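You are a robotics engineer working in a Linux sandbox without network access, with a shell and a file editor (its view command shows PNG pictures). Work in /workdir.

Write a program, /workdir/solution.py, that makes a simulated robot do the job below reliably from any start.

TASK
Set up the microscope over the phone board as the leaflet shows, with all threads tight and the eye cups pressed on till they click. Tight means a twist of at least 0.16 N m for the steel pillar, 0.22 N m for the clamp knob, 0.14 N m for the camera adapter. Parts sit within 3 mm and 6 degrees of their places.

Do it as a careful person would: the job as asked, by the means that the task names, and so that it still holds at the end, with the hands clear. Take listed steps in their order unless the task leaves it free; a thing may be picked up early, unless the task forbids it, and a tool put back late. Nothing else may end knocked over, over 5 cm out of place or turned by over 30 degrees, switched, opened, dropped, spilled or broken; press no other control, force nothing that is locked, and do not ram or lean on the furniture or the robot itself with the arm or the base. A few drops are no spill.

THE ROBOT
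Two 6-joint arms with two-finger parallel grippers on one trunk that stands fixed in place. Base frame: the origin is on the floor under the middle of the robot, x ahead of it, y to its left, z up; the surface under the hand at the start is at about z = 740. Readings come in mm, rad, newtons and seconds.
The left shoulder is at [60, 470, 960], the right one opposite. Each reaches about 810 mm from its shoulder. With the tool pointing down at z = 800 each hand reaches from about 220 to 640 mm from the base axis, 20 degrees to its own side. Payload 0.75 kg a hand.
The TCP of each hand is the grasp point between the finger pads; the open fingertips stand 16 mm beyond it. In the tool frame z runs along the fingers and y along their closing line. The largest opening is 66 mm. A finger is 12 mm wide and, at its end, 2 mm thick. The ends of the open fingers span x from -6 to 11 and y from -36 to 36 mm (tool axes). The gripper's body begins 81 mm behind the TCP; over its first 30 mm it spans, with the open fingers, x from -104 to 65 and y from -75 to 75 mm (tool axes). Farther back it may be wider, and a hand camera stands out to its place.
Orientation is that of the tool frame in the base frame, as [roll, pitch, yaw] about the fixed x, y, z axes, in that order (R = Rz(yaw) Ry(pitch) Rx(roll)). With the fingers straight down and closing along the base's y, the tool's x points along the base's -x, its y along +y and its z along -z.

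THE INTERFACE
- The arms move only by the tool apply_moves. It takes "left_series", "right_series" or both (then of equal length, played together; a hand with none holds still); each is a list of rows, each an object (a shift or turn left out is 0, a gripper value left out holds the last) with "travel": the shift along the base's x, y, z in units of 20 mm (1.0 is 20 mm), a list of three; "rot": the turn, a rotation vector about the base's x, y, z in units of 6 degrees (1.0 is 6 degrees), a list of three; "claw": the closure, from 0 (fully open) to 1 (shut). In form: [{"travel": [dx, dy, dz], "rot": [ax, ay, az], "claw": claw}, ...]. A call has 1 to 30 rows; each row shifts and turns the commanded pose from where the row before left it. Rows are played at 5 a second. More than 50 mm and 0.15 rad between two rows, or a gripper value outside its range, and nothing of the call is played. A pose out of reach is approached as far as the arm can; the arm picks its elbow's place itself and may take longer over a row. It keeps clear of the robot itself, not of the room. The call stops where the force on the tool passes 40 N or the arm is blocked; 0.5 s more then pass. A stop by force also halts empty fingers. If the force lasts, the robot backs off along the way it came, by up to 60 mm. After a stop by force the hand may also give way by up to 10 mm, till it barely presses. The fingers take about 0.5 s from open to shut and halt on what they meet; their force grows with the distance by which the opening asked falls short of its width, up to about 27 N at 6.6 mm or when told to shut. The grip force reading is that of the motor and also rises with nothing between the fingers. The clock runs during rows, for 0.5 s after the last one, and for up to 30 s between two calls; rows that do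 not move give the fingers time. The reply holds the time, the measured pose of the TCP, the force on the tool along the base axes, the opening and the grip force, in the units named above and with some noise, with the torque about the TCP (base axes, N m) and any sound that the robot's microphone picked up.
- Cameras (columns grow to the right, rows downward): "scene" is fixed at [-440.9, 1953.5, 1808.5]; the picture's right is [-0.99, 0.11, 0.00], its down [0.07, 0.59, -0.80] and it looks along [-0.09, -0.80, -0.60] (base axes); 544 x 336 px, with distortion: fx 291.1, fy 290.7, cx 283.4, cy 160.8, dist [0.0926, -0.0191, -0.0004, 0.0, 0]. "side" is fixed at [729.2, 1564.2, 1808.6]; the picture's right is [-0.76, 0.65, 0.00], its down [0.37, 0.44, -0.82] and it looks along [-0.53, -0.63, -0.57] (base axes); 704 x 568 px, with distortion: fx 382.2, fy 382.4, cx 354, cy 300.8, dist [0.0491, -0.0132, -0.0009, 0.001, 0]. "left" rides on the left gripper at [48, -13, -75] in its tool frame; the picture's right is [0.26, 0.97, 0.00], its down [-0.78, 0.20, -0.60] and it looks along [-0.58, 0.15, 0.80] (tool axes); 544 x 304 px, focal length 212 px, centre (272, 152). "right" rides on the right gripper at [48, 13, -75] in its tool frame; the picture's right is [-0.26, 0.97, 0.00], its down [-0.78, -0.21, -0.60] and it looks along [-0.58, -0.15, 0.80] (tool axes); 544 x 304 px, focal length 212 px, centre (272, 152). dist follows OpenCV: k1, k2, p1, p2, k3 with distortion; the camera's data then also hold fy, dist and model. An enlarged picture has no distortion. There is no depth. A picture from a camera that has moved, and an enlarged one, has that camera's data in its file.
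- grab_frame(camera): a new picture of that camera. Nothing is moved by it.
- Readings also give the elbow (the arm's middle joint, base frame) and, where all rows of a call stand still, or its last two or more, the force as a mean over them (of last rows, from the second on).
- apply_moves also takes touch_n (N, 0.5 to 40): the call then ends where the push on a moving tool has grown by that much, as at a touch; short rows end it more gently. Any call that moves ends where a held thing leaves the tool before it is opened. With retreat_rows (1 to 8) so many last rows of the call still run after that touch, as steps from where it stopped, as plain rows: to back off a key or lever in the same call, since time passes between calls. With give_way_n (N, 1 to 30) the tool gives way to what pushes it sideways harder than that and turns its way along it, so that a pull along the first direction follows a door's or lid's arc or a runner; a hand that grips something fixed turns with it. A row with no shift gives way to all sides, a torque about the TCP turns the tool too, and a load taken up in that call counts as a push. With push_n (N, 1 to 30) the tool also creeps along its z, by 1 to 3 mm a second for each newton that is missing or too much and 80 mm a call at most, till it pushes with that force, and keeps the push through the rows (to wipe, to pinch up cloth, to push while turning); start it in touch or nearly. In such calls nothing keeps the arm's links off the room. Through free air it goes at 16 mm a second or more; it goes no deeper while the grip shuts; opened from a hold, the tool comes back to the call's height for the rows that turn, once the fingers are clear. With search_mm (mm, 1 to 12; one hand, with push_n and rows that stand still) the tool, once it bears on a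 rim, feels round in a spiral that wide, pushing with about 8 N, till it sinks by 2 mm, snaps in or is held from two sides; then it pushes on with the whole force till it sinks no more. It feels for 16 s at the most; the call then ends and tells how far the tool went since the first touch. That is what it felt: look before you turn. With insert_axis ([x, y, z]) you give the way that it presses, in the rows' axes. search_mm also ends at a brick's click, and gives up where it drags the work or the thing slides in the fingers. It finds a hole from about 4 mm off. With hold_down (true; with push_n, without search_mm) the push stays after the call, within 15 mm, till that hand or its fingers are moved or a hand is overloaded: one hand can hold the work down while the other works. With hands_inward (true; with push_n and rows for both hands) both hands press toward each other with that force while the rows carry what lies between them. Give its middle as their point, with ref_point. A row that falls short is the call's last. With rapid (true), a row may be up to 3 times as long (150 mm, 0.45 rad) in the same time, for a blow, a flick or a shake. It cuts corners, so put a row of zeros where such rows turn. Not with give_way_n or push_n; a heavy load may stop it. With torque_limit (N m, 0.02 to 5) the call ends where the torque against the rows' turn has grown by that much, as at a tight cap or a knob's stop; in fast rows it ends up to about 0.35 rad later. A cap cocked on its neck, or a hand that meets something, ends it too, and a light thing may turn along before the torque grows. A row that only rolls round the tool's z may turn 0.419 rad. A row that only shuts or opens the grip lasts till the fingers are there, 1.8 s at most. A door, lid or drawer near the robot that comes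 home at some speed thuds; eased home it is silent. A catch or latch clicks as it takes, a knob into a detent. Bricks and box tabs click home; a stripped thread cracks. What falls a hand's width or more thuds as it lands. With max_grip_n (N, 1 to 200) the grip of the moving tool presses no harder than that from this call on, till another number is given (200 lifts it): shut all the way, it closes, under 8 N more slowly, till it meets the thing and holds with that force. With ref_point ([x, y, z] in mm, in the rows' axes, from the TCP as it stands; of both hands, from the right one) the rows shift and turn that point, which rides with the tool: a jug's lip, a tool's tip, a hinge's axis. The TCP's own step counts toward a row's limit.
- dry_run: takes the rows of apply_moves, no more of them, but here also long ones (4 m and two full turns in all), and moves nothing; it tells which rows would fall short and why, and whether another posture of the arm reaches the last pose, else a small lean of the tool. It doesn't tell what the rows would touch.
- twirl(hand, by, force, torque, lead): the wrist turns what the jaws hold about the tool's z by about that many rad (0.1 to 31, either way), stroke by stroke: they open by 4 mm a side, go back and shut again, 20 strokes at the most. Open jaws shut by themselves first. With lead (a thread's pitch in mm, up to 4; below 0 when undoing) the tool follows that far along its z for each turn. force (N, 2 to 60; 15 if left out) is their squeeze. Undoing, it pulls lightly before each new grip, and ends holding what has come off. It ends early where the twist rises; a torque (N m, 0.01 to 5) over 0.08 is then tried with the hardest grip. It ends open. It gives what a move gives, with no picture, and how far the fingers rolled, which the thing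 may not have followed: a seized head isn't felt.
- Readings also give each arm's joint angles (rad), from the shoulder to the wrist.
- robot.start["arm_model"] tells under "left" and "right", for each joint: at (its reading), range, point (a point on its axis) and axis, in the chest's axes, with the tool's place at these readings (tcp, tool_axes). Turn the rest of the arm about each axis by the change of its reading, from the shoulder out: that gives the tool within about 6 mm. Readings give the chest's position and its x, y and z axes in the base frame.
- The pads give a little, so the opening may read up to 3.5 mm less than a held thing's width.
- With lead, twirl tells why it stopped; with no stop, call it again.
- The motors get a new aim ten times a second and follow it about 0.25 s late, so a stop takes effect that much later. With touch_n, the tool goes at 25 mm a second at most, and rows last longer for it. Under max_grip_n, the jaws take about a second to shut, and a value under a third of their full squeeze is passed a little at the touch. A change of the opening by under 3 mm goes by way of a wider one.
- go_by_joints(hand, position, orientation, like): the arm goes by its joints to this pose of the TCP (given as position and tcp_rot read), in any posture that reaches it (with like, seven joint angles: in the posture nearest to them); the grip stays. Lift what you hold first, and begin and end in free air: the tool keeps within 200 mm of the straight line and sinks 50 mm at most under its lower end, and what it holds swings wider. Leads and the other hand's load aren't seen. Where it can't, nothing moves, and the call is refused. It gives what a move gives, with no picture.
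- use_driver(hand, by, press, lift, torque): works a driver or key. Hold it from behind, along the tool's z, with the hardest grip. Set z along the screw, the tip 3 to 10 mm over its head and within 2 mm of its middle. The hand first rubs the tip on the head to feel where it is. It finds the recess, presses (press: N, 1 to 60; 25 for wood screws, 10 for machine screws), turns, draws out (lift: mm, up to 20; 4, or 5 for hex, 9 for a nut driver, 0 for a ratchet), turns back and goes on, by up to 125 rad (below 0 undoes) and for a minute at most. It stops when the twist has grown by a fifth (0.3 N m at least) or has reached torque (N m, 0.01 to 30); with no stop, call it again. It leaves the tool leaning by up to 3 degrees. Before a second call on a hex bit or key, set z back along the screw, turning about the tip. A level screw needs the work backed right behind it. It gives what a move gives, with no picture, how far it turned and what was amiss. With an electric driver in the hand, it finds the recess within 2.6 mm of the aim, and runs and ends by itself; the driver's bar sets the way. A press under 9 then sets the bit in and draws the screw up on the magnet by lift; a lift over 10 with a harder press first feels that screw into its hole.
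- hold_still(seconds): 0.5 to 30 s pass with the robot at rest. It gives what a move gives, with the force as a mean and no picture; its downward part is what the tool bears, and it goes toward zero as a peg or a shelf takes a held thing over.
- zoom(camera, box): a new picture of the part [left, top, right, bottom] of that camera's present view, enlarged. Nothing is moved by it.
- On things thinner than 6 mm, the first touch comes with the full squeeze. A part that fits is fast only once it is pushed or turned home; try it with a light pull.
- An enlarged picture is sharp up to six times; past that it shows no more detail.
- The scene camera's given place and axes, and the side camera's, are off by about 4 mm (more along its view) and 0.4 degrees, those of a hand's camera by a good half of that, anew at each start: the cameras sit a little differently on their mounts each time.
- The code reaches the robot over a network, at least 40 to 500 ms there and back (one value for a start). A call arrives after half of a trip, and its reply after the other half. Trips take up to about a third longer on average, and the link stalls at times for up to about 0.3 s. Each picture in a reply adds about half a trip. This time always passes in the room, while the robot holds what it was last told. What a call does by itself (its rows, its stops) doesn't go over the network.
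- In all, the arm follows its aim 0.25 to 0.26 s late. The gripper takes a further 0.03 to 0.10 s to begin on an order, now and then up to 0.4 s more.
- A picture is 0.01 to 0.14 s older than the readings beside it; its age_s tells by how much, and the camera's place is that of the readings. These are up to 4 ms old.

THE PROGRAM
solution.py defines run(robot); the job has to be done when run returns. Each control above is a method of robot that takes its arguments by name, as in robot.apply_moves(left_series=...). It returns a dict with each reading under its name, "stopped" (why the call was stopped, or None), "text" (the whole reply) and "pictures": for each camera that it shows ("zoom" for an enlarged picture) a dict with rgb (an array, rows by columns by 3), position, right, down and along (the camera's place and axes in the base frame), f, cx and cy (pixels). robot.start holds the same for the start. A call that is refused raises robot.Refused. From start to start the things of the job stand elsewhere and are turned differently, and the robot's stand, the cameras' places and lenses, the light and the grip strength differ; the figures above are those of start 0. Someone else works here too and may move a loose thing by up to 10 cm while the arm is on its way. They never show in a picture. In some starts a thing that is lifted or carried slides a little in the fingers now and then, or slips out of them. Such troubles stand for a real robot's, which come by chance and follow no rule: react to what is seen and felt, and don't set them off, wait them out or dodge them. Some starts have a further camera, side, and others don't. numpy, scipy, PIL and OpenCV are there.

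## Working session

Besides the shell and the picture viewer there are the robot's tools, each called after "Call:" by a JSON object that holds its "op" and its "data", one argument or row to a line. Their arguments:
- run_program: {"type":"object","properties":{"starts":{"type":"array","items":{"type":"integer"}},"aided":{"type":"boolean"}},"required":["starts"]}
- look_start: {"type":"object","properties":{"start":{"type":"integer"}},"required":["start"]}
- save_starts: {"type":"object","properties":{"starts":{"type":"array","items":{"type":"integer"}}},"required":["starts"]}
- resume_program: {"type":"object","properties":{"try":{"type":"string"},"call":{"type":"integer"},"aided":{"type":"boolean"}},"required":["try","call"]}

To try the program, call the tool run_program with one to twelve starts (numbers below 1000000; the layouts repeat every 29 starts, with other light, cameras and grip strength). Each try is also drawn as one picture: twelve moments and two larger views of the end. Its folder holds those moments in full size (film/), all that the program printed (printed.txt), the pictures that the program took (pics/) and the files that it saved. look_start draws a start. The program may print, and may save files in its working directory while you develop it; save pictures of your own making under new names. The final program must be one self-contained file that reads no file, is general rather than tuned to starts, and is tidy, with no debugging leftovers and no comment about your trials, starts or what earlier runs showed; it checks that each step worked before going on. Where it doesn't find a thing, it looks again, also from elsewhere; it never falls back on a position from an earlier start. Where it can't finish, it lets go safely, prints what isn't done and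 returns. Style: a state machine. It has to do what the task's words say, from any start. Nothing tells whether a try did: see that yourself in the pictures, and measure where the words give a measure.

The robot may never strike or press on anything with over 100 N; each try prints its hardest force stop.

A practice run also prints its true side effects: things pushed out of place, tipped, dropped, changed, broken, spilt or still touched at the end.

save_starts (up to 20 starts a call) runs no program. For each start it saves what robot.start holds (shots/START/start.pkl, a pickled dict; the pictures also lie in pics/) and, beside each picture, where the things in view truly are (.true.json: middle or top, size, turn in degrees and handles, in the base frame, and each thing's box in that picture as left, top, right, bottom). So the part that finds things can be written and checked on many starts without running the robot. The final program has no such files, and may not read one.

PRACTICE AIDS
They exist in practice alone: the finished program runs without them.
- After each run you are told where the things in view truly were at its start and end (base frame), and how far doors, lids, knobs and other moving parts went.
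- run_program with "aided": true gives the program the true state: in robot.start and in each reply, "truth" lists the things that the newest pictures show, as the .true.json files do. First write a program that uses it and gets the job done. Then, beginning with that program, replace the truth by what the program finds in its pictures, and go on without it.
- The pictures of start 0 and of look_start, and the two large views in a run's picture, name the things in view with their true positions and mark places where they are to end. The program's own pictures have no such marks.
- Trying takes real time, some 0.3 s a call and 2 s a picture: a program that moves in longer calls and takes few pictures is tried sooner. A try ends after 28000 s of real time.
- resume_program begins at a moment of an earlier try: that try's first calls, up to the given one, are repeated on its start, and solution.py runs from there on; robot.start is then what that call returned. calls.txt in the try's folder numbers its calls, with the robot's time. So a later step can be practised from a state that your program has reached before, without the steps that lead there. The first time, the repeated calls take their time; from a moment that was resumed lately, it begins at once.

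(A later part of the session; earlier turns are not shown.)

```bash
cd /workdir; cat src/30_vision.py
```

```text
# --------------------------------------------------------------------------
# Pictures, and fitting shapes to their edges
# --------------------------------------------------------------------------

BINS = 8

# How the materials look beside the table top, on a log scale:
# (share, brightness, redness, blueness, and the spread of each).
TABLE_LOOK = [(0.85, 0, 0, 0, 0.15, 0.04, 0.035), (0.15, -0.45, 0.02, 0, 0.3, 0.05, 0.04)]
LOOKS = {
    BLACK: [(0.6, -0.8, 0.25, 0.1, 0.4, 0.07, 0.06), (0.4, -1.1, 0.1, 0.03, 0.3, 0.09, 0.06)],
    WHITE: [(0.65, 0.48, 0.27, 0.07, 0.17, 0.06, 0.06), (0.35, -0.1, 0.2, 0.06, 0.35, 0.08, 0.06)],
    METAL: [(0.4, -0.42, 0.04, 0.02, 0.22, 0.07, 0.05), (0.6, 0.05, 0.24, 0.1, 0.45, 0.08, 0.06)],
    RED: [(1.0, -0.7, 1.15, -0.03, 0.35, 0.3, 0.15)],
    YELLOW: [(1.0, 0.2, 0.27, -0.5, 0.35, 0.15, 0.22)],
    CYAN: [(1.0, 0.0, -0.52, 0.3, 0.25, 0.2, 0.09)],
    BLUE: [(1.0, -0.55, -0.3, 0.6, 0.35, 0.2, 0.2)],
    GREEN: [(0.7, -0.35, 0.1, -0.02, 0.25, 0.08, 0.07), (0.3, -0.2, 0.22, 0.02, 0.45, 0.1, 0.1)],
    GREY: [(1.0, -0.1, 0.25, 0.1, 0.3, 0.06, 0.05)],
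}


def density(tones, look):
    return sum(row[0] / np.prod(row[4:]) * np.exp(-0.5 * (((tones - row[1:4]) / row[4:]) ** 2).sum(-1))
               for row in np.array(look, np.float32))


class Picture:
    """One picture with its lens. `T` is the camera's pose (x right, y down, z along), and
    `blockers` are the bodies that ride with the camera, given in its axes. `tint` is the
    table's redness and blueness in this camera."""

    def __init__(self, data, T, blockers=(), tint=None):
        self.rgb, self.T, self.blockers, self.tint = data["rgb"], T, list(blockers), tint
        self.f, self.centre = float(data["f"]), np.array([data["cx"], data["cy"]], float) - 0.5
        self.height, self.width = self.rgb.shape[:2]
        self._fields = {}

    def relief(self):
        """The picture's slopes along x and y, and the factor that gives them in units of its noise."""
        image = self.rgb.astype(np.float32)
        grey = image.mean(2, keepdims=True)
        gx, gy = self.slopes(cv2.GaussianBlur(grey + 1.5 * cv2.GaussianBlur(image - grey, (0, 0), 0.7), (0, 0), 0.9))
        boost = 60 / (cv2.GaussianBlur(grey, (0, 0), 1.5) + 22)
        noise = max(0.35, float(np.percentile(np.sqrt((gx[::3, ::3] ** 2).mean(2)) * boost[::3, ::3], 45)))
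        return gx, gy, boost / noise, noise

    def tones(self):
        """Brightness, redness and blueness on a log scale, at half size."""
        v = np.log(cv2.resize(self.rgb.astype(np.float32), None, fx=0.5, fy=0.5, interpolation=cv2.INTER_AREA) + 8)
        return np.stack([v.mean(-1), v[..., 0] - v[..., 1], v[..., 2] - v[..., 1]], -1)

    def clear(self):
        """Which half-size pixels the fingers leave free."""
        rays = self.rays(4)
        free = self.in_sight(self.T[:3, 3] + 500 * rays.reshape(-1, 3), [], None).reshape(rays.shape[:2])
        return cv2.resize(cv2.erode(free.astype(np.uint8), np.ones((3, 3))), self.tones.shape[1::-1]) > 0

    def table_tint(self):
        """The commonest redness and blueness among the pixels that look down at the table."""
        tints = self.tones[self.clear & (self.rays(2)[..., 2] < -0.7)][::7, 1:]
        some = tints[::max(1, len(tints) // 200)]
        near = np.linalg.norm(some[:, None] - tints, axis=2) < 0.06
        colourful = np.minimum(np.linalg.norm(some, axis=1), 0.2) ** 2
        return np.median(tints[near[np.argmax(near.sum(1) * colourful)]], axis=0)

    def odds(self):
        """For each material and, last, for the table: the log odds at each half-size pixel
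        against the background."""
        tones, tint = self.tones[self.clear], self.tint
        for reach in (0.12, 0.08, 0.06):
            table = tones[np.linalg.norm(tones[:, 1:] - tint, axis=1) < reach]
            table = table if len(table) > 300 else tones * (1, 0, 0) + np.r_[0, self.tint]
            tint = np.median(table[:, 1:], axis=0)
        tones = self.tones - np.r_[np.percentile(table[:, 0], 60), tint].astype(np.float32)
        materials = np.array([density(tones, look) for look in [LOOKS[k] for k in range(len(LOOKS))] + [TABLE_LOOK]])
        background = 0.7 * materials[-1] + 0.3 * materials[:-1].mean(0) + 0.05
        odds = np.minimum(np.log(0.12 + 0.88 * (materials + 0.02) / background), 2.2) * self.clear
        return np.pad(odds, ((0, 0), (1, 1), (1, 1))).astype(np.float32)

    def likeness(self, shape, poses, odds=None):
        """For each pose, the evidence from the colours that the shape is there (per pixel of
        a plain picture)."""
        odds = self.odds if odds is None else odds
        T = (inv(self.T) @ poses).astype(np.float32)
        patches = shape.patches.astype(np.float32)
        x = T[:, :3, :3] @ patches[:, :3].T + T[:, :3, 3:]
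        depth = np.maximum(x[:, 2], 20)
        area = np.maximum(-(T[:, :3, :3] @ patches[:, 3:6].T * x).sum(1), 0) * patches[:, 7] / depth ** 3
        u, v = (np.clip((self.f * x[:, k] / depth + self.centre[k] + 0.5) / 2 + 1, 0, odds.shape[2 - k] - 1).astype(int)
                for k in (0, 1))
        return (odds[patches[:, 6].astype(int), v, u] * area * (x[:, 2] > 20)).sum(1) * 200 ** 2

    def forget(self):
        """Frees the memory that the edge fits took."""
        self._fields = {}
        self.__dict__.pop("relief", None)

    @staticmethod
    def slopes(image):
        return (cv2.Sobel(image, cv2.CV_32F, 1, 0, scale=0.125), cv2.Sobel(image, cv2.CV_32F, 0, 1, scale=0.125))

    def project(self, points):
        """Pixels of points given in the camera's axes."""
        return self.f * points[..., :2] / np.maximum(points[..., 2:], 1.0) + self.centre

    def pixels(self, points):
        """Pixels of points given in the base frame."""
        return self.project(apply(inv(self.T), points))

    def rays(self, step):
        """Lines of sight (base axes) through the middles of cells of so many pixels."""
        v, u = np.mgrid[:self.height // step, :self.width // step]
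        flat = ((np.stack([u, v], -1) + 0.5) * step - 0.5 - self.centre) / self.f
        return unit(np.concatenate([flat, np.ones(u.shape + (1,))], -1)) @ self.T[:3, :3].T

    def inside(self, pixels, border=2):
        return ((pixels > border) & (pixels + border < (self.width - 1, self.height - 1))).all(-1)

    def sample(self, image, pixels):
        flat = pixels.reshape(len(pixels), -1, 2).astype(np.float32)
        out = cv2.remap(image, flat[..., 0], flat[..., 1], cv2.INTER_LINEAR, borderMode=cv2.BORDER_REPLICATE)
        return out.reshape(pixels.shape[:-1] + (-1,))

    def field(self, scale):
        """For each edge direction, how near each pixel of the shrunk picture is to such an edge."""
        if scale not in self._fields:
            tone = np.log(self.rgb.astype(np.float32) + 22) * 60
            small = cv2.resize(tone, None, fx=1 / scale, fy=1 / scale, interpolation=cv2.INTER_AREA)
            gx, gy = self.slopes(cv2.GaussianBlur(1.5 * small - 0.5 * small.mean(2, keepdims=True), (0, 0), 0.8))
            xx, yy, xy = (gx * gx).mean(2), (gy * gy).mean(2), (gx * gy).mean(2)
            angle = 0.5 * np.arctan2(2 * xy, xx - yy)
            power = np.sqrt(xx + yy)
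            v, u = np.mgrid[:len(small), :small.shape[1]].astype(np.float32)
            ridge = np.ones(power.shape, bool)
            for sign in (1, -1):
                ridge &= power >= cv2.remap(power, u + sign * np.cos(angle), v + sign * np.sin(angle),
                                            cv2.INTER_LINEAR, borderMode=cv2.BORDER_REPLICATE)
            strength = ridge * power ** 2 / (power ** 2 + (4 * self.relief[3]) ** 2)
            planes = []
            for k in range(BINS):
                plane = (strength * np.cos(angle - k * np.pi / BINS) ** 12).astype(np.float32)
                near = np.minimum(cv2.GaussianBlur(plane, (0, 0), 1.3) * 3.3, 1)
                planes.append(near - 0.6 * cv2.GaussianBlur(near, (0, 0), 5))
            self._fields[scale] = np.array(planes)
        return self._fields[scale]

    def crossings(self, pixels, normals, reach):
        """The edges met along each normal: their distances and how clear they are."""
        s = np.arange(-reach - 1, reach + 2, dtype=float)
        tangents = normals[:, ::-1] * (1, -1)
        grid = (pixels[:, None, None] + s[:, None, None] * normals[:, None, None]
                + np.arange(-3, 4, 1.5)[:, None] * tangents[:, None, None])
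        gx, gy = (self.sample(slope, grid).mean(2) for slope in self.relief[:2])
        nx, ny = normals[:, 0, None, None], normals[:, 1, None, None]
        across = np.sqrt(((gx * nx + gy * ny) ** 2).mean(2))
        along = ((gx * ny - gy * nx) ** 2).mean(2)[:, 1:-1]
        a, b, c = across[:, :-2], across[:, 1:-1], across[:, 2:]
        peak = (b >= a) & (b > c) & self.inside(grid[:, 1:-1, 2], 1)
        place = s[1:-1] + np.clip(0.5 * (c - a) / np.maximum(2 * b - a - c, 1e-6), -0.5, 0.5)
        power = b * self.sample(self.relief[2], grid[:, 1:-1, 2])[..., 0]
        clear = peak * power ** 3 / (power ** 3 + 2.6 ** 3) * (b ** 2 / (b ** 2 + 4 * along + 1e-9)) ** 2
        clear *= 0.6 + 0.4 * power / (power + 12)
        best = np.argsort(-clear, axis=1)[:, :5]
        return np.take_along_axis(place, best, 1), np.take_along_axis(clear, best, 1)

    def in_sight(self, points, bodies, own):
        """Which points (base frame) no body hides from the camera."""
        eye = self.T[:3, 3]
        free = np.ones(len(points), bool)
        rays = unit(points - eye)
        for body in list(bodies) + [Body(b.shape, self.T @ b.T, b.margin) for b in self.blockers]:
            to = body.middle - eye
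            near = free & (to @ to - np.maximum(rays @ to, 0) ** 2 < (body.shape.size + 3) ** 2)
            if near.any():
                back = inv(body.T)
                margin = 0.0 if body is own else body.margin
                free[near] = ~body.shape.hides(apply(back, eye), apply(back, points[near]), margin)
        return free

    def outline(self, body, bodies):
        """The body's visible edge points: camera-frame points, pixels, normals, weights."""
        T = inv(self.T) @ body.T
        p, t, w, out, index = body.shape.outline(inv(T)[:3, 3])
        x = apply(T, p)
        pixels = self.project(x)
        keep = (x[:, 2] > 15) & self.inside(pixels, 4)
        keep[keep] = self.in_sight(apply(body.T, p[keep]), bodies, body)
        x, pixels = x[keep], pixels[keep]
        along = self.project(x + t[keep] @ T[:3, :3].T) - pixels
        length = np.linalg.norm(along, axis=1)
        w = w[keep] * np.minimum(length * body.shape.step / 6, 1)
        return x, pixels, unit(along[:, ::-1] * (1, -1)), w, index[keep]


class Body:
    """A shape at a pose."""

    def __init__(self, shape, T, margin=0.0):
        self.shape, self.T, self.margin = shape, T, margin

    @property
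    def middle(self):
        return apply(self.T, self.shape.middle)

    def corners(self, margin=0.0):
        return apply(self.T, list(itertools.product(*zip(self.shape.low - margin, self.shape.high + margin))))


class Unknown:
    """A pose that a fit may change, with the bodies and cameras that ride on it."""

    def __init__(self, T, cov, riders):
        self.T, self.start, self.info = T, T, np.linalg.inv(cov)
        self.cov, self.riders = cov, [(r, inv(T) @ r.T) for r in riders]

    def place(self, T):
        self.T = T
        for rider, mount in self.riders:
            rider.T = T @ mount

    def carries(self, thing):
        return any(thing is rider for rider, _ in self.riders)


class Fit:
    """Moves the unknown poses till the bodies' edges lie on the pictures' edges."""

    def __init__(self, pictures, bodies, unknowns, others=()):
        self.pictures, self.bodies, self.unknowns = pictures, bodies, unknowns
        self.solids = list(bodies) + [b for b in others if not any(b is a for a in bodies)]
        self.support = {}

    def traces(self, only=None):
        """For each body in each picture: its edge points and how their pixels follow the unknowns."""
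        for picture, body in itertools.product(self.pictures, self.bodies):
            signs = [u.carries(body) - u.carries(picture) for u in self.unknowns]
            if not any(signs) or (only is not None and not signs[only]):
                continue
            x, pixels, normals, weights, index = picture.outline(body, self.solids)
            if len(x) < 3:
                continue
            lens = np.zeros((len(x), 2, 3))
            lens[:, 0, 0] = lens[:, 1, 1] = picture.f / x[:, 2]
            lens[:, :, 2] = -picture.f * x[:, :2] / x[:, 2:] ** 2
            flow = np.zeros((len(x), 2, 6 * len(signs)))
            for k, (unknown, sign) in enumerate(zip(self.unknowns, signs)):
                if sign:
                    T = inv(picture.T) @ unknown.T
                    rows = lens @ T[:3, :3]
                    local = apply(inv(T), x)[:, None]
                    flow[:, :, 6 * k:6 * k + 6] = sign * np.concatenate([rows, np.cross(local, rows)], 2)
            yield picture, body, pixels, normals, weights, flow, index

    def glance(self, k, rounds=10):
        """Brings a very unsure pose near by the colours alone."""
        unknown, rng = self.unknowns[k], np.random.default_rng(0)
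        root, mean, scatter = np.linalg.cholesky(unknown.cov), np.zeros(6), 1.7 * np.eye(6)
        for _ in range(rounds):
            z = rng.multivariate_normal(mean, scatter, 1200)
            moves = unknown.T @ nudges(z @ root.T) @ inv(unknown.T)
            score = np.zeros(len(z))
            for picture, body in itertools.product(self.pictures, self.bodies):
                if unknown.carries(body) != unknown.carries(picture):
                    way = moves if unknown.carries(body) else np.linalg.inv(moves)
                    score += picture.likeness(body.shape, way @ body.T)
            best = z[np.argsort(0.002 * abs(score.max()) * (z ** 2).sum(1) - score)[:60]]
            mean, scatter = best.mean(0), 1.5 * np.cov(best.T) + 1e-5 * np.eye(6)
        unknown.place(unknown.T @ nudge(root @ mean))
        unknown.cov = root @ (4 * scatter + 0.003 * np.eye(6)) @ root.T

    def search(self, k, keep=1):
        """Tries many poses within one unknown's spread and returns the best few that differ."""
        unknown, rng = self.unknowns[k], np.random.default_rng(0)
        traces = [(p, px, n, w, flow[:, :, 6 * k:6 * k + 6]) for p, _, px, n, w, flow, _ in self.traces(k)]
        if not traces:
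            return [unknown.T]
        every = max(1, sum(len(t[1]) for t in traces) // 220)
        traces = [(p, px[::every], n[::every], w[::every], flow[::every]) for p, px, n, w, flow in traces]
        root = np.linalg.cholesky(unknown.cov)
        across = np.vstack([np.einsum("nk,nkj->nj", n, flow) for _, _, n, _, flow in traces]) @ root
        _, gain, axes = np.linalg.svd(across / np.sqrt(len(across)), full_matrices=False)
        if gain[0] < 0.8:
            return [unknown.T]

        def score(z, scale):
            total = -0.012 * np.maximum((z ** 2).sum(1) - 6, 0) * sum(t[3].sum() for t in traces) / 6
            delta = (z @ axes @ root.T).astype(np.float32)
            for picture, pixels, normals, weights, flow in traces:
                field = picture.field(scale)
                moved = pixels[..., None].astype(np.float32) + flow.astype(np.float32) @ delta.T
                u, v = ((moved + 0.5) / scale).astype(int).transpose(1, 0, 2)
                bins = np.round(np.arctan2(normals[:, 1], normals[:, 0]) / np.pi * BINS).astype(int) % BINS
                there = (u >= 0) & (v >= 0) & (u < field.shape[2]) & (v < field.shape[1])
                total += weights @ (field[bins[:, None], v * there, u * there] * there)
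            return total

        scale = next(s for s in (1, 2, 3, 4, 6) if s == 6 or np.prod(np.maximum(gain * 2.2 / s, 1)) < 2500)
        z = rng.normal(size=(3000, len(gain))) * np.where(gain > 0.7 * scale, 1.25, 0.3)
        z[0] = 0
        while True:
            for size in (1.2, 0.6):
                z = self.distinct(z, score(z, scale), gain / scale, 8)
                step = np.minimum(size * scale / gain, 0.7)
                z = np.vstack([z, np.repeat(z, 70, 0) + rng.normal(size=(70 * len(z), len(gain))) * step])
            if scale == 1:
                break
            scale //= 2
        z = self.distinct(z, score(z, 1), gain / 1.5, keep)
        return [unknown.T @ nudge(root @ axes.T @ row) for row in z]

    @staticmethod
    def distinct(z, scores, gain, count):
        z, chosen = z[np.argsort(-scores)], []
        while len(z) and len(chosen) < count:
            chosen.append(z[0])
            z = z[np.linalg.norm((z - z[0]) * gain, axis=1) > 1.5]
        return np.array(chosen)

    def refine(self, widths=(3.0, 1.8, 1.1, 0.8)):
        """Gauss-Newton on softly chosen edges; returns the evidence for the result."""
        size = 6 * len(self.unknowns)
        prior = block_diag(*[u.info for u in self.unknowns])
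        for width in widths:
            self.rows = []
            for picture, body, pixels, normals, weights, flow, index in self.traces():
                places, clear = picture.crossings(pixels, normals, int(2.5 * width + 2))
                self.rows.append((picture, body, np.einsum("nk,nkj->nj", normals, flow), places, clear, weights,
                                  pixels, normals, index))
            self.support = {}
            if not self.rows:
                return -np.inf
            J, places, clear, weights = (np.concatenate([r[k] for r in self.rows]) for k in (2, 3, 4, 5))
            away = np.concatenate([offset(u.start, u.T) for u in self.unknowns])
            delta = np.zeros(size)
            for _ in range(5):
                gaps = places - (J @ delta)[:, None]
                match = clear * np.exp(-0.5 * (gaps / width) ** 2)
                found = match.sum(1)
                trust = weights * found / (found + 0.25) * 0.25 / width ** 2
                gap = (match * gaps).sum(1) / (found + 1e-9)
                seen = (J.T * trust) @ J
                delta += np.linalg.solve(seen + prior, J.T @ (trust * gap) - prior @ (away + delta))
            for k, unknown in enumerate(self.unknowns):
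                unknown.place(unknown.T @ nudge(delta[6 * k:6 * k + 6]))
        self.cov, self.seen = np.linalg.inv(seen + prior), seen
        hit = np.minimum((clear * np.exp(-0.5 * (gaps / 1.2) ** 2)).max(1) / 0.7, 1)
        ends = np.cumsum([len(r[5]) for r in self.rows])
        for row, hits in zip(self.rows, np.split(hit, ends[:-1])):
            got, total = self.support.get(id(row[1]), (0.0, 0.0))
            self.support[id(row[1])] = (got + hits @ row[5], total + row[5].sum())
        away = away + delta
        self.surprise = float(np.sqrt(away @ prior @ away))
        return float((hit - 0.3) @ weights) - 0.5 * self.surprise ** 2

    def run(self, tries=3):
        """Searches each unknown in turn, then refines all of them together."""
        best = -np.inf
        for k, unknown in enumerate(self.unknowns):
            before, results = [u.T for u in self.unknowns], []
            for T in self.search(k, tries):
                for u, old in zip(self.unknowns, before):
                    u.place(old)
                unknown.place(T)
                alone = Fit(self.pictures, self.bodies, [unknown], self.solids)
                results.append((alone.refine((2.5, 1.2)), unknown.T))
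            unknown.place(max(results, key=lambda r: r[0])[1])
        return max(best, self.refine((1.8, 1.1, 0.8)))

    def share(self, body):
        """The share of the body's expected edges that the pictures show."""
        got, total = self.support.get(id(body), (0.0, 0.0))
        return got / (total + 3)
```

```bash
cd /workdir; cat src/40_arm.py src/50_scene.py src/55_calibration.py
```

```text
# --------------------------------------------------------------------------
# One arm: kinematics, the errors of its readings, and joint-level moves
# --------------------------------------------------------------------------

UPPER_ARM, FOREARM, HAND = np.array([59.55, 0, 300.0]), 300.0, 199.74
LOWEST = np.array([-3.0, -1.7, 0.42, -2.95, 0.22, -2.98])
HIGHEST = np.array([3.0, 1.2, 2.75, 2.95, 1.95, 2.98])
FRICTION = np.array([4.7, 12.5, 6.0, 2.0, 2.5, 1.7]) / 1000
SOFTNESS = np.array([20.0, 3.3, 3.3, 18.0, 15.0, 60.0]) / 1000
JOINT_AXES = (2, 1, 1, 2, 1, 2)
LINKS = np.array([EYE, EYE, pose(p=UPPER_ARM), shift(0, 0, FOREARM), EYE, EYE, shift(0, 0, HAND)])
LEVERS = np.array([600.0, 600.0, 450.0, 150.0, 220.0, 90.0])
CAMERA, FRAME = np.array([47.7, -12.6, -75.0]), np.array([544.0, 304.0])


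class Trouble(Exception):
    """A step did not go as planned; it may be tried again."""


class Blocked(Trouble):
    """A move was stopped on its way."""


def link_frames(q):
    """Frames of the six joints and of the tool, seen from the shoulder (q may hold many postures)."""
    steps = np.tile(LINKS, q.shape[:-1] + (1, 1, 1))
    cos, sin = np.cos(q), np.sin(q)
    for k, axis in enumerate(JOINT_AXES):
        i, j = (axis + 1) % 3, (axis + 2) % 3
        steps[..., k, i, i] = steps[..., k, j, j] = cos[..., k]
        steps[..., k, j, i], steps[..., k, i, j] = sin[..., k], -sin[..., k]
    return list(itertools.accumulate((steps[..., k, :, :] for k in range(7)), np.matmul))


def jacobian(q):
    frames = link_frames(q)
    axes = np.array([T[:3, k] for T, k in zip(frames, JOINT_AXES)])
    levers = frames[6][:3, 3] - np.array([T[:3, 3] for T in frames[:6]])
    return np.vstack([np.cross(axes, levers).T, axes.T])


def joint_solution(T):
    """Joints for one or many tool poses seen from the shoulder, with the wrist bent forward."""
    wrist = T[..., :3, 3] - HAND * T[..., :3, 2]
    x, y, z = wrist[..., 0], wrist[..., 1], wrist[..., 2]
    upper, lean = norm(UPPER_ARM), np.arctan2(UPPER_ARM[0], UPPER_ARM[2])
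    elbow = np.arccos(np.clip((x * x + y * y + z * z - upper ** 2 - FOREARM ** 2) / (2 * upper * FOREARM), -1, 1))
    q = np.zeros(T.shape[:-2] + (6,))
    q[..., 0], q[..., 2] = np.arctan2(y, x), elbow + lean
    q[..., 1] = (np.arctan2(np.hypot(x, y), z) - lean
                 - np.arctan2(FOREARM * np.sin(elbow), upper + FOREARM * np.cos(elbow)))
    M = np.swapaxes(link_frames(q)[2][..., :3, :3], -1, -2) @ T[..., :3, :3]
    q[..., 3] = np.arctan2(M[..., 1, 2], M[..., 0, 2])
    q[..., 4] = np.arccos(np.clip(M[..., 2, 2], -1, 1))
    q[..., 5] = np.arctan2(M[..., 2, 1], -M[..., 2, 0])
    return q


def leeway(q):
    """How far each posture is from the nearest joint limit or singular pose, in rad."""
    return np.minimum(q - LOWEST, HIGHEST - q).min(-1)


def sag(q):
    """How far the arm's own weight turns each joint beyond its aim."""
    upper = np.sin(q[1] + 0.196)
    fore, hand = np.sin(q[1] + q[2]), link_frames(q)[6][:3, 2] @ (np.cos(q[0]), np.sin(q[0]), 0)
    elbow = 0.0098 * fore + 0.0012 * hand
    return np.array([0, 0.017 * upper + elbow, elbow, 0, 0.002 * hand, 0])


class Arm:
    def __init__(self, rig, name, side):
        self.rig, self.name = rig, name
        self.shoulder = np.array([60.0, 470.0 * side, 960.0])
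        self.signs = np.array([-side, 1, 1, -side, 1, -side])
        self.errors = np.zeros(15)
        self.read(rig.robot.start)
        first = rig.robot.start["pictures"][name]
        self.given_mount = pose((inv(self.read_tool) @ camera_pose(first))[:3, :3], CAMERA * (1, side, 1))
        self.given_shift = (camera_pose(first) - self.read_tool @ self.given_mount)[:3, 3]
        self.tint = Picture(first, camera_pose(first), finger_bodies(inv(self.mount()), self.opening)).table_tint()
        self.aim = self.goal = self.q
        self.trim = np.zeros(6)
        self.claw, self.held, self.parked = OPEN, None, False
        self.home = self.solve(shift(300, 430 * side, 1080) @ turn_y(np.pi))

    def read(self, reply):
        self.read_tool = pose(Rotation.from_euler("xyz", reply[self.name + "_tcp_rot"]).as_matrix(),
                              reply[self.name + "_position"])
        self.q = joint_solution(pose(p=-self.shoulder) @ self.read_tool)
        self.opening, self.grip = reply[self.name + "_grip_width"], reply[self.name + "_grip_force"]
        self.force = np.array(reply.get(self.name + "_mean force", reply[self.name + "_wrist_force"]))
        self.moment = np.array(reply[self.name + "_moment"])

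    def tool(self, q=None, errors=None):
        """The tool's true pose at these joint readings."""
        errors = self.errors if errors is None else errors
        return pose(p=self.shoulder + errors[6:9]) @ link_frames((self.q if q is None else q) + errors[:6])[6]

    def mount(self, errors=None):
        return self.given_mount @ nudge((self.errors if errors is None else errors)[9:])

    def solve(self, T):
        """Joint readings at which the tool is truly at T."""
        return wrap(joint_solution(pose(p=-self.shoulder - self.errors[6:9]) @ T) - self.errors[:6])

    def balls(self, postures, opening, load=None):
        """For each posture, balls (x, y, z, radius) that fill the hand, its load and the forearm."""
        frames = link_frames(postures + self.errors[:6])
        finger = FINGER_BALLS + (0, opening / 2, 0, 0)
        hand = [finger, finger * (1, -1, 1, 1), PALM_BALLS, np.r_[apply(self.given_mount, (0, 0, -10)), 21]]
        hand = np.vstack(hand + ([] if load is None else [load]))
        groups = [(frames[6], hand), (frames[2], FOREARM_BALLS)]
        middles = [b[:, :3] @ np.swapaxes(T[:, :3, :3], 1, 2) + T[:, None, :3, 3] for T, b in groups]
        radii = np.r_[hand[:, 3], FOREARM_BALLS[:, 3]]
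        return np.concatenate(middles, 1) + self.shoulder + self.errors[6:9], radii

    def camera(self, q=None):
        return self.tool(q) @ self.mount()

    def line(self, A, B, step=8.0):
        """Joints along the straight way from A to B, or None where there is no such way."""
        change = offset(A, B)
        count = int(max(norm(change[:3]) / step, norm(change[3:]) / 0.05)) + 2
        path = self.solve(np.array([between(A, B, t) for t in np.linspace(0, 1, count)]))
        return path if leeway(path).min() > -0.06 and abs(np.diff(path, axis=0)).max() < 0.5 else None

    @staticmethod
    def timed(path, speed):
        """One posture for each row along the path, easing in and out (speed in mm/s)."""
        dense = np.vstack([path[0]] + [np.linspace(a, b, int(abs(b - a).max() / 0.04) + 2)[1:]
                                       for a, b in zip(path, path[1:])])
        tools = link_frames(dense)[6]
        turns = Rotation.from_matrix(tools[1:, :3, :3] @ np.swapaxes(tools[:-1, :3, :3], 1, 2)).magnitude()
        rows = np.max([np.linalg.norm(np.diff(tools[:, :3, 3], axis=0), axis=1) / min(speed / 5, 38),
                       turns / min(speed / 500, 0.115), abs(np.diff(dense, axis=0)).max(1) / 0.2], axis=0) + 1e-9
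        marks = np.r_[0, np.cumsum(rows)]
        count = int(marks[-1] + 1) + (2 if marks[-1] > 1.5 else 0)
        pace = np.minimum(np.minimum(np.arange(count) + 1, count - np.arange(count)) * 0.34, 1)
        times = np.cumsum(pace) / pace.sum() * marks[-1]
        return list(np.array([np.interp(times, marks, column) for column in dense.T]).T)

    def give(self, q, force, at):
        """How far a force (N, base axes) at a point of the tool frame turns each joint."""
        lever = link_frames(q)[6][:3, :3] @ at
        return SOFTNESS * (jacobian(q).T @ np.r_[force, np.cross(lever, force)]) / 1000

    def follow(self, postures, opening=None, push=None, **options):
        """Plays one posture a row. Each joint is aimed off by its sag and, while it has to move, by its
        friction; `push` is a force that the held part is to press with."""
        self.claw = self.claw if opening is None else opening
        load = (0, 0, 0), (0, 0, 0)
        if self.held:
            load = -self.held.weight * UP, apply(self.held.T, self.held.thing.shape.middle)
        rest, friction = self.q, FRICTION * (1 + 0.055 * norm(load[0]))
        for first in range(0, len(postures), 30):
            rows, before = [], link_frames(self.aim)[6]
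            for q in postures[first:first + 30]:
                way = np.sign(q - rest) * (abs(q - rest) * LEVERS > 0.4)
                rest, self.goal, pressing = np.where(way, q, rest), q, 0
                if push is not None:
                    pressing = self.give(q, push, self.held.T[:3, 3])
                    way = np.where(abs(pressing) > FRICTION / 4, np.sign(pressing), way)
                self.aim = rest - sag(q) - self.give(q, *load) + friction * way + pressing + self.trim
                after = link_frames(self.aim)[6]
                rows.append({"travel": ((after - before)[:3, 3] / 20).tolist(),
                             "rot": (rotvec(after[:3, :3] @ before[:3, :3].T) / (6 * DEG)).tolist(),
                             "claw": float(np.clip(1 - self.claw / OPEN, 0, 1))})
                before = after
            reply = self.rig.call("apply_moves", **{self.name + "_series": rows}, **options)
            if reply["stopped"] or any("reach" in key for key in reply):
                self.goal, self.aim = self.q, self.q - sag(self.q) - self.give(self.q, *load)
                raise Blocked(f"the {self.name} arm was stopped: {reply['stopped']}")

    def fingers(self, *openings):
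        """Works the fingers while the arm stays where it is."""
        for opening in openings:
            self.follow([self.q], opening)

    def travel(self, corners, speed=190.0, **options):
        corners, self.trim = [self.goal] + list(corners), np.zeros(6)
        self.follow([q for pair in zip(corners, corners[1:]) for q in self.timed(pair, speed)], **options)

    def slide(self, T, speed=60.0, **options):
        path = self.line(self.tool(self.goal), T)
        if path is None:
            raise Trouble(f"the {self.name} arm cannot go straight on")
        self.follow(self.timed(path, speed), **options)

    def settle(self, miss, limit, tries=4):
        """Aims at the goal again, in free air, till miss(tool) is under the limit."""
        for _ in range(tries):
            if miss(self.tool()) < limit:
                break
            self.trim = np.clip(self.trim + 0.25 * (self.goal - self.q), -0.008, 0.008)
            self.follow([self.goal])
        return miss(self.tool())

    def jump(self, q):
        """Goes by the robot's own joint move, which also brings aim and command together."""
        T = pose(p=self.shoulder) @ link_frames(q)[6]
        self.rig.call("go_by_joints", hand=self.name, position=T[:3, 3].tolist(),
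                      orientation=Rotation.from_matrix(T[:3, :3]).as_euler("xyz").tolist(),
                      like=np.insert(q * self.signs, 2, 0).tolist())
        self.aim, self.goal, self.trim = q, self.q, np.zeros(6)

    def snap(self, points=None, box=None):
        """A picture of this hand's camera, enlarged round the given points or to a box of pixels."""
        if points is not None:
            local = apply(inv(self.camera()), points)
            pixels = self.rig.lens * local[:, :2] / np.maximum(local[:, 2:], 10) + FRAME / 2
            low, high = np.clip(pixels.min(0), 0, FRAME), np.clip(pixels.max(0), 0, FRAME)
            half = FRAME / 2 * np.clip(((high - low) / FRAME).max(), 0.2, 1)
            middle = np.clip((low + high) / 2, half, FRAME - half)
            box = np.r_[middle - half, middle + half].tolist()
        if box is None:
            data = self.rig.call("grab_frame", camera=self.name)["pictures"][self.name]
        else:
            data = self.rig.call("zoom", camera=self.name, box=box)["pictures"]["zoom"]
        q = joint_solution(pose(p=-self.shoulder - self.given_shift) @ camera_pose(data) @ inv(self.given_mount))
        picture = Picture(data, self.camera(q), finger_bodies(inv(self.mount()), self.opening), self.tint)
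        picture.q, picture.tool = q, self.tool(q)
        return picture


def camera_pose(data):
    u, _, v = np.linalg.svd(np.array([data["right"], data["down"], data["along"]], float).T)
    return pose(u @ v, data["position"])


class Rig:
    """The robot with its two arms and its latest readings."""

    def __init__(self, robot):
        self.robot, self.lens, self.sounds = robot, robot.start["pictures"]["right"]["f"], []
        self.right, self.left = Arm(self, "right", -1), Arm(self, "left", 1)
        self.arms = [self.right, self.left]

    def blank(self, T, blockers, rows=304):
        """A picture without content, for telling what a hand's camera would show."""
        return Picture({"rgb": np.zeros((rows, 544, 3), np.uint8), "f": self.lens, "cx": 272, "cy": 152}, T, blockers)

    def call(self, tool, **arguments):
        try:
            reply = getattr(self.robot, tool)(**arguments)
        except self.robot.Refused as reason:
            raise Trouble(f"{tool} was refused: {reason}") from None
        for arm in self.arms:
            if arm.name + "_position" in reply:
                arm.read(reply)
        self.sounds += [line for line in reply["text"].splitlines() if "click" in line or "thud" in line or "crack" in line]
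        return reply


# --------------------------------------------------------------------------
# The scene: what stands where, and ways through it
# --------------------------------------------------------------------------

class Thing(Body):
    """A part of the kit or another known thing. Once mounted, it has the pose `seat` on its `host`."""

    def __init__(self, name, T):
        super().__init__(SHAPES[name], T)
        self.name, self.host, self.seat = name, None, None

    def chain(self):
        return [self] + (self.host.chain() if self.host else [])


def block(low, high, T=EYE):
    """A space that the arms keep out of."""
    return Body(Shape(1e4).box(low, high, GREY).done(), T)


class Scene:
    FAR = 50.0

    def __init__(self):
        self.base, self.things, self.blocks = None, [], []
        self.trunk = block((-300, -560, 0), (180, 560, 832))
        for y in (470, -470):
            self.trunk.shape.lathe([(100, 832, 940, GREY)], shift(60, y, 0))
        self.random = np.random.default_rng(1)

    def named(self, name):
        return [thing for thing in self.things if thing.name == name]

    def mount(self, thing, host, seat):
        thing.host, thing.seat = host, seat
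        for each in sorted(self.things, key=lambda t: len(t.chain())):
            if each.host:
                each.T = each.host.T @ each.seat

    def slide(self, change, point, share):
        """Moves the base over the table by a share of what a change of pose does at a point."""
        moved = pose(p=point + share * (apply(change, point) - point) * (1, 1, 0))
        moved = moved @ turn_z(share * heading(change)) @ pose(p=-point)
        self.base.T = moved @ self.base.T
        self.mount(self.base, None, None)
        return moved

    def obstacles(self, *without):
        return [self.trunk] + self.blocks + [t for t in self.things if not any(t is w for w in without)]

    def gaps(self, middles, radii, bodies):
        """The least distance of each row of balls to the table and to each of the bodies."""
        radii = np.broadcast_to(radii, middles.shape[:-1])
        gaps = [(middles[..., 2] - radii).min(-1) - TABLE]
        low, high = middles.min((0, 1)) - radii.max() - self.FAR, middles.max((0, 1)) + radii.max() + self.FAR
        for body in bodies:
            if norm(body.middle - np.clip(body.middle, low, high)) < body.shape.size:
                near = ((middles - body.middle) ** 2).sum(-1) < (body.shape.size + radii + self.FAR) ** 2
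                gap = np.full(radii.shape, self.FAR)
                gap[near] = body.shape.distance(apply(inv(body.T), middles[near])) - radii[near]
                gaps.append(gap.min(-1))
        return np.minimum(gaps, self.FAR)

    def room(self, arm, postures, opening=None):
        """For each posture, the free space round the arm and what it holds."""
        load = arm.held and arm.held.balls()
        middles, radii = arm.balls(np.atleast_2d(postures), arm.opening if opening is None else opening, load)
        return self.gaps(middles, radii, self.obstacles(arm.held and arm.held.thing)).min(0)

    def route(self, arm, target, opening=None, margin=22.0):
        """Corners of a free way in joint space from where the arm is to the target."""
        start, opening = arm.goal, max(arm.opening, opening or 0)
        ends = np.array([start, target])
        tight = self.room(arm, ends, opening) - 1.5

        def length(a, b):
            return np.linalg.norm((a - b) * LEVERS, axis=-1)

        def free(a, b):
            way = np.linspace(a, b, int(length(a, b) / 12) + 2)
            need = np.minimum((tight + 0.12 * length(way[:, None], ends)).min(1), margin)
            return all((self.room(arm, way[part], opening) > need[part]).all()
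                       for part in (slice(2, None, 6), slice(None)) if len(way[part]))

        def near(q, reach):
            steps = self.random.normal(size=(14, 6)) * (0.4, 0.4, 0.5, 0.5, 0.5, 0.5) + (0, -0.7, 0, 0, 0, 0)
            return [v for v in np.clip(q + reach * steps, LOWEST + 0.1, HIGHEST - 0.1) if free(q, v)]

        if free(start, target):
            return [target]
        firsts, lasts, tried = [start], [target], {(0, 0)}
        for reach in (0.15, 0.3, 0.5, 0.8, 0.3, 1.1):
            firsts, lasts = firsts + near(start, reach), lasts + near(target, reach)
            pairs = sorted(set(itertools.product(range(len(firsts)), range(len(lasts)))) - tried,
                           key=lambda p: (length(start, firsts[p[0]]) + length(firsts[p[0]], lasts[p[1]])
                                          + length(lasts[p[1]], target)))
            for i, j in pairs[::max(1, len(pairs) // 40)]:
                tried.add((i, j))
                if free(firsts[i], lasts[j]):
                    return [firsts[i]] * (i > 0) + [lasts[j]] * (j > 0) + [target]
        raise Trouble(f"there is no free way for the {arm.name} arm")

    def go(self, arm, target, opening=None):
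        """Takes the arm to a posture, once the other one is out of the way."""
        for other in arm.rig.arms:
            if other is not arm:
                self.park(other)
        arm.parked = False
        arm.travel(self.route(arm, target, opening), opening=opening)

    def park(self, arm):
        if not arm.parked:
            arm.travel(self.route(arm, arm.home))
            arm.jump(arm.home)
            arm.parked = True

    def viewpoints(self, arm, point, near, far, opening, slant=50 * DEG, above=8 * DEG, margin=22.0):
        """Free postures from which the hand's camera has the point a little above its picture's middle."""
        count, draw = 4000, self.random.uniform
        angles = np.c_[draw(-np.pi, np.pi, count), np.pi - slant * np.sqrt(draw(0, 1, count)), draw(-np.pi, np.pi, count)]
        cameras = np.tile(EYE, (count, 1, 1))
        cameras[:, :3, :3] = Rotation.from_euler("ZYZ", angles).as_matrix()
        cameras[:, :3, 3] = point - cameras[:, :3, 2] * draw(near, far, (count, 1))
        postures = arm.solve(cameras @ turn_x(-above) @ inv(arm.mount()))
        postures = postures[(leeway(postures) > 0.2) & (abs(postures[:, 3]) < 1.9) & (postures[:, 4] < 1.7)][:400]
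        return postures[self.room(arm, postures, opening) > margin] if len(postures) else postures


# --------------------------------------------------------------------------
# Calibration: the readings are off by degrees, so each arm learns its errors
# from views of its own fingers and of the fixed base
# --------------------------------------------------------------------------

class Calibration:
    ARM_SPREAD = np.r_[0.02, 0.015, 0.02, 0.06, 0.06, 0.06, [4.0] * 3, [2.0] * 3, [0.3 * DEG] * 3]
    SCATTER = spread(0.35, 0.35, 0.12, 0.12)

    def __init__(self, rig, base):
        self.arms, self.base, self.first_guess, self.views = rig.arms, base, base.T, []
        self.prior = np.r_[self.ARM_SPREAD, self.ARM_SPREAD, 40.0, 40.0, 8 * DEG]
        self.state, self.cov = np.zeros(33), np.diag(self.prior ** 2)

    def base_pose(self, state):
        return self.first_guess @ shift(*state[30:32], 0) @ turn_z(state[32])

    def camera(self, arm, q, state):
        """The camera's pose as seen from the base, or from the tool if q is None."""
        errors = state[15 * self.arms.index(arm):][:15]
        return (EYE if q is None else inv(self.base_pose(state)) @ arm.tool(q, errors)) @ arm.mount(errors)

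    def slope(self, arm, q):
        """How the camera's pose, in its own axes, follows the unknown errors."""
        back, J = inv(self.camera(arm, q, self.state)), np.zeros((6, 33))
        for k in np.r_[15 * self.arms.index(arm) + np.arange(15), 30:33]:
            D = (back @ self.camera(arm, q, self.state + 1e-5 * np.eye(33)[k]) - EYE) / 1e-5
            J[:, k] = np.r_[D[:3, 3], D[2, 1], D[0, 2], D[1, 0]]
        return J

    def doubt(self, arm, q):
        """Covariance of the camera's pose at this posture."""
        J = self.slope(arm, q)
        return J @ self.cov @ J.T + self.SCATTER

    def learn_fingers(self, arm, picture):
        """Fits the camera to the ends of its own open fingers; tells whether they were seen well."""
        picture.T, picture.blockers, fingers = arm.given_mount, [], finger_bodies(EYE, arm.opening)
        fit = Fit([picture], fingers, [Unknown(picture.T, spread(2.5, 2.5, 0.3, 0.3), [picture])])
        fit.run()
        note("fingers", arm.name, fit.share(fingers[0]), fit.share(fingers[1]), offset(arm.given_mount, picture.T), fit=fit)  # DEV
        good = min(fit.share(finger) for finger in fingers) > 0.6
        if good:
            self.add(arm, None, picture.T, fit.seen, spread(0.15, 0.2, 0.05, 0.05))
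        return good

    def learn(self, arm, picture, others=()):
        """Fits the camera to the base in the picture; tells whether that gave a good view."""
        unknown = Unknown(picture.T, 2 * self.doubt(arm, picture.q) + spread(2, 2, 0.4, 0.4), [picture])
        fit = Fit([picture], [self.base], [unknown], others)
        fit.glance(0)
        fit.run(4)
        note("learn", arm.name, fit.share(self.base), fit.surprise, fit=fit)  # DEV
        good = fit.share(self.base) > 0.62 and fit.support[id(self.base)][0] > 60
        if good:
            self.add(arm, picture.q, inv(self.base.T) @ picture.T, fit.seen, self.SCATTER)
        return good

    def add(self, arm, q, seen, sharpness, scatter):
        self.views.append((arm, q, seen, np.linalg.inv(np.linalg.inv(sharpness + 1e-4 * np.eye(6)) + scatter)))
        for robust in (0, 0, 1, 1):
            info, pull = np.diag(self.prior ** -2), -self.state / self.prior ** 2
            for seer, q, seen, weight in self.views:
                miss, J = offset(self.camera(seer, q, self.state), seen), self.slope(seer, q)
                weight = weight / (1 + robust * miss @ weight @ miss / 25)
                info, pull = info + J.T @ weight @ J, pull + J.T @ weight @ miss
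            self.cov = np.linalg.inv(info)
            self.state = self.state + self.cov @ pull
        self.base.T = self.base_pose(self.state)
        for k, each in enumerate(self.arms):
            each.errors = self.state[15 * k:15 * k + 15]

    def count(self, arm, fingers=False):
        return sum(seer is arm and (q is None) == fingers for seer, q, _, _ in self.views)

    def most_telling(self, arm, postures):
        """The posture whose view would teach the most, without going far for it."""
        def gain(q):
            return np.linalg.slogdet(self.doubt(arm, q))[1] - norm((q - arm.goal) * LEVERS) / 500
        return max(postures[:25], key=gain)
```

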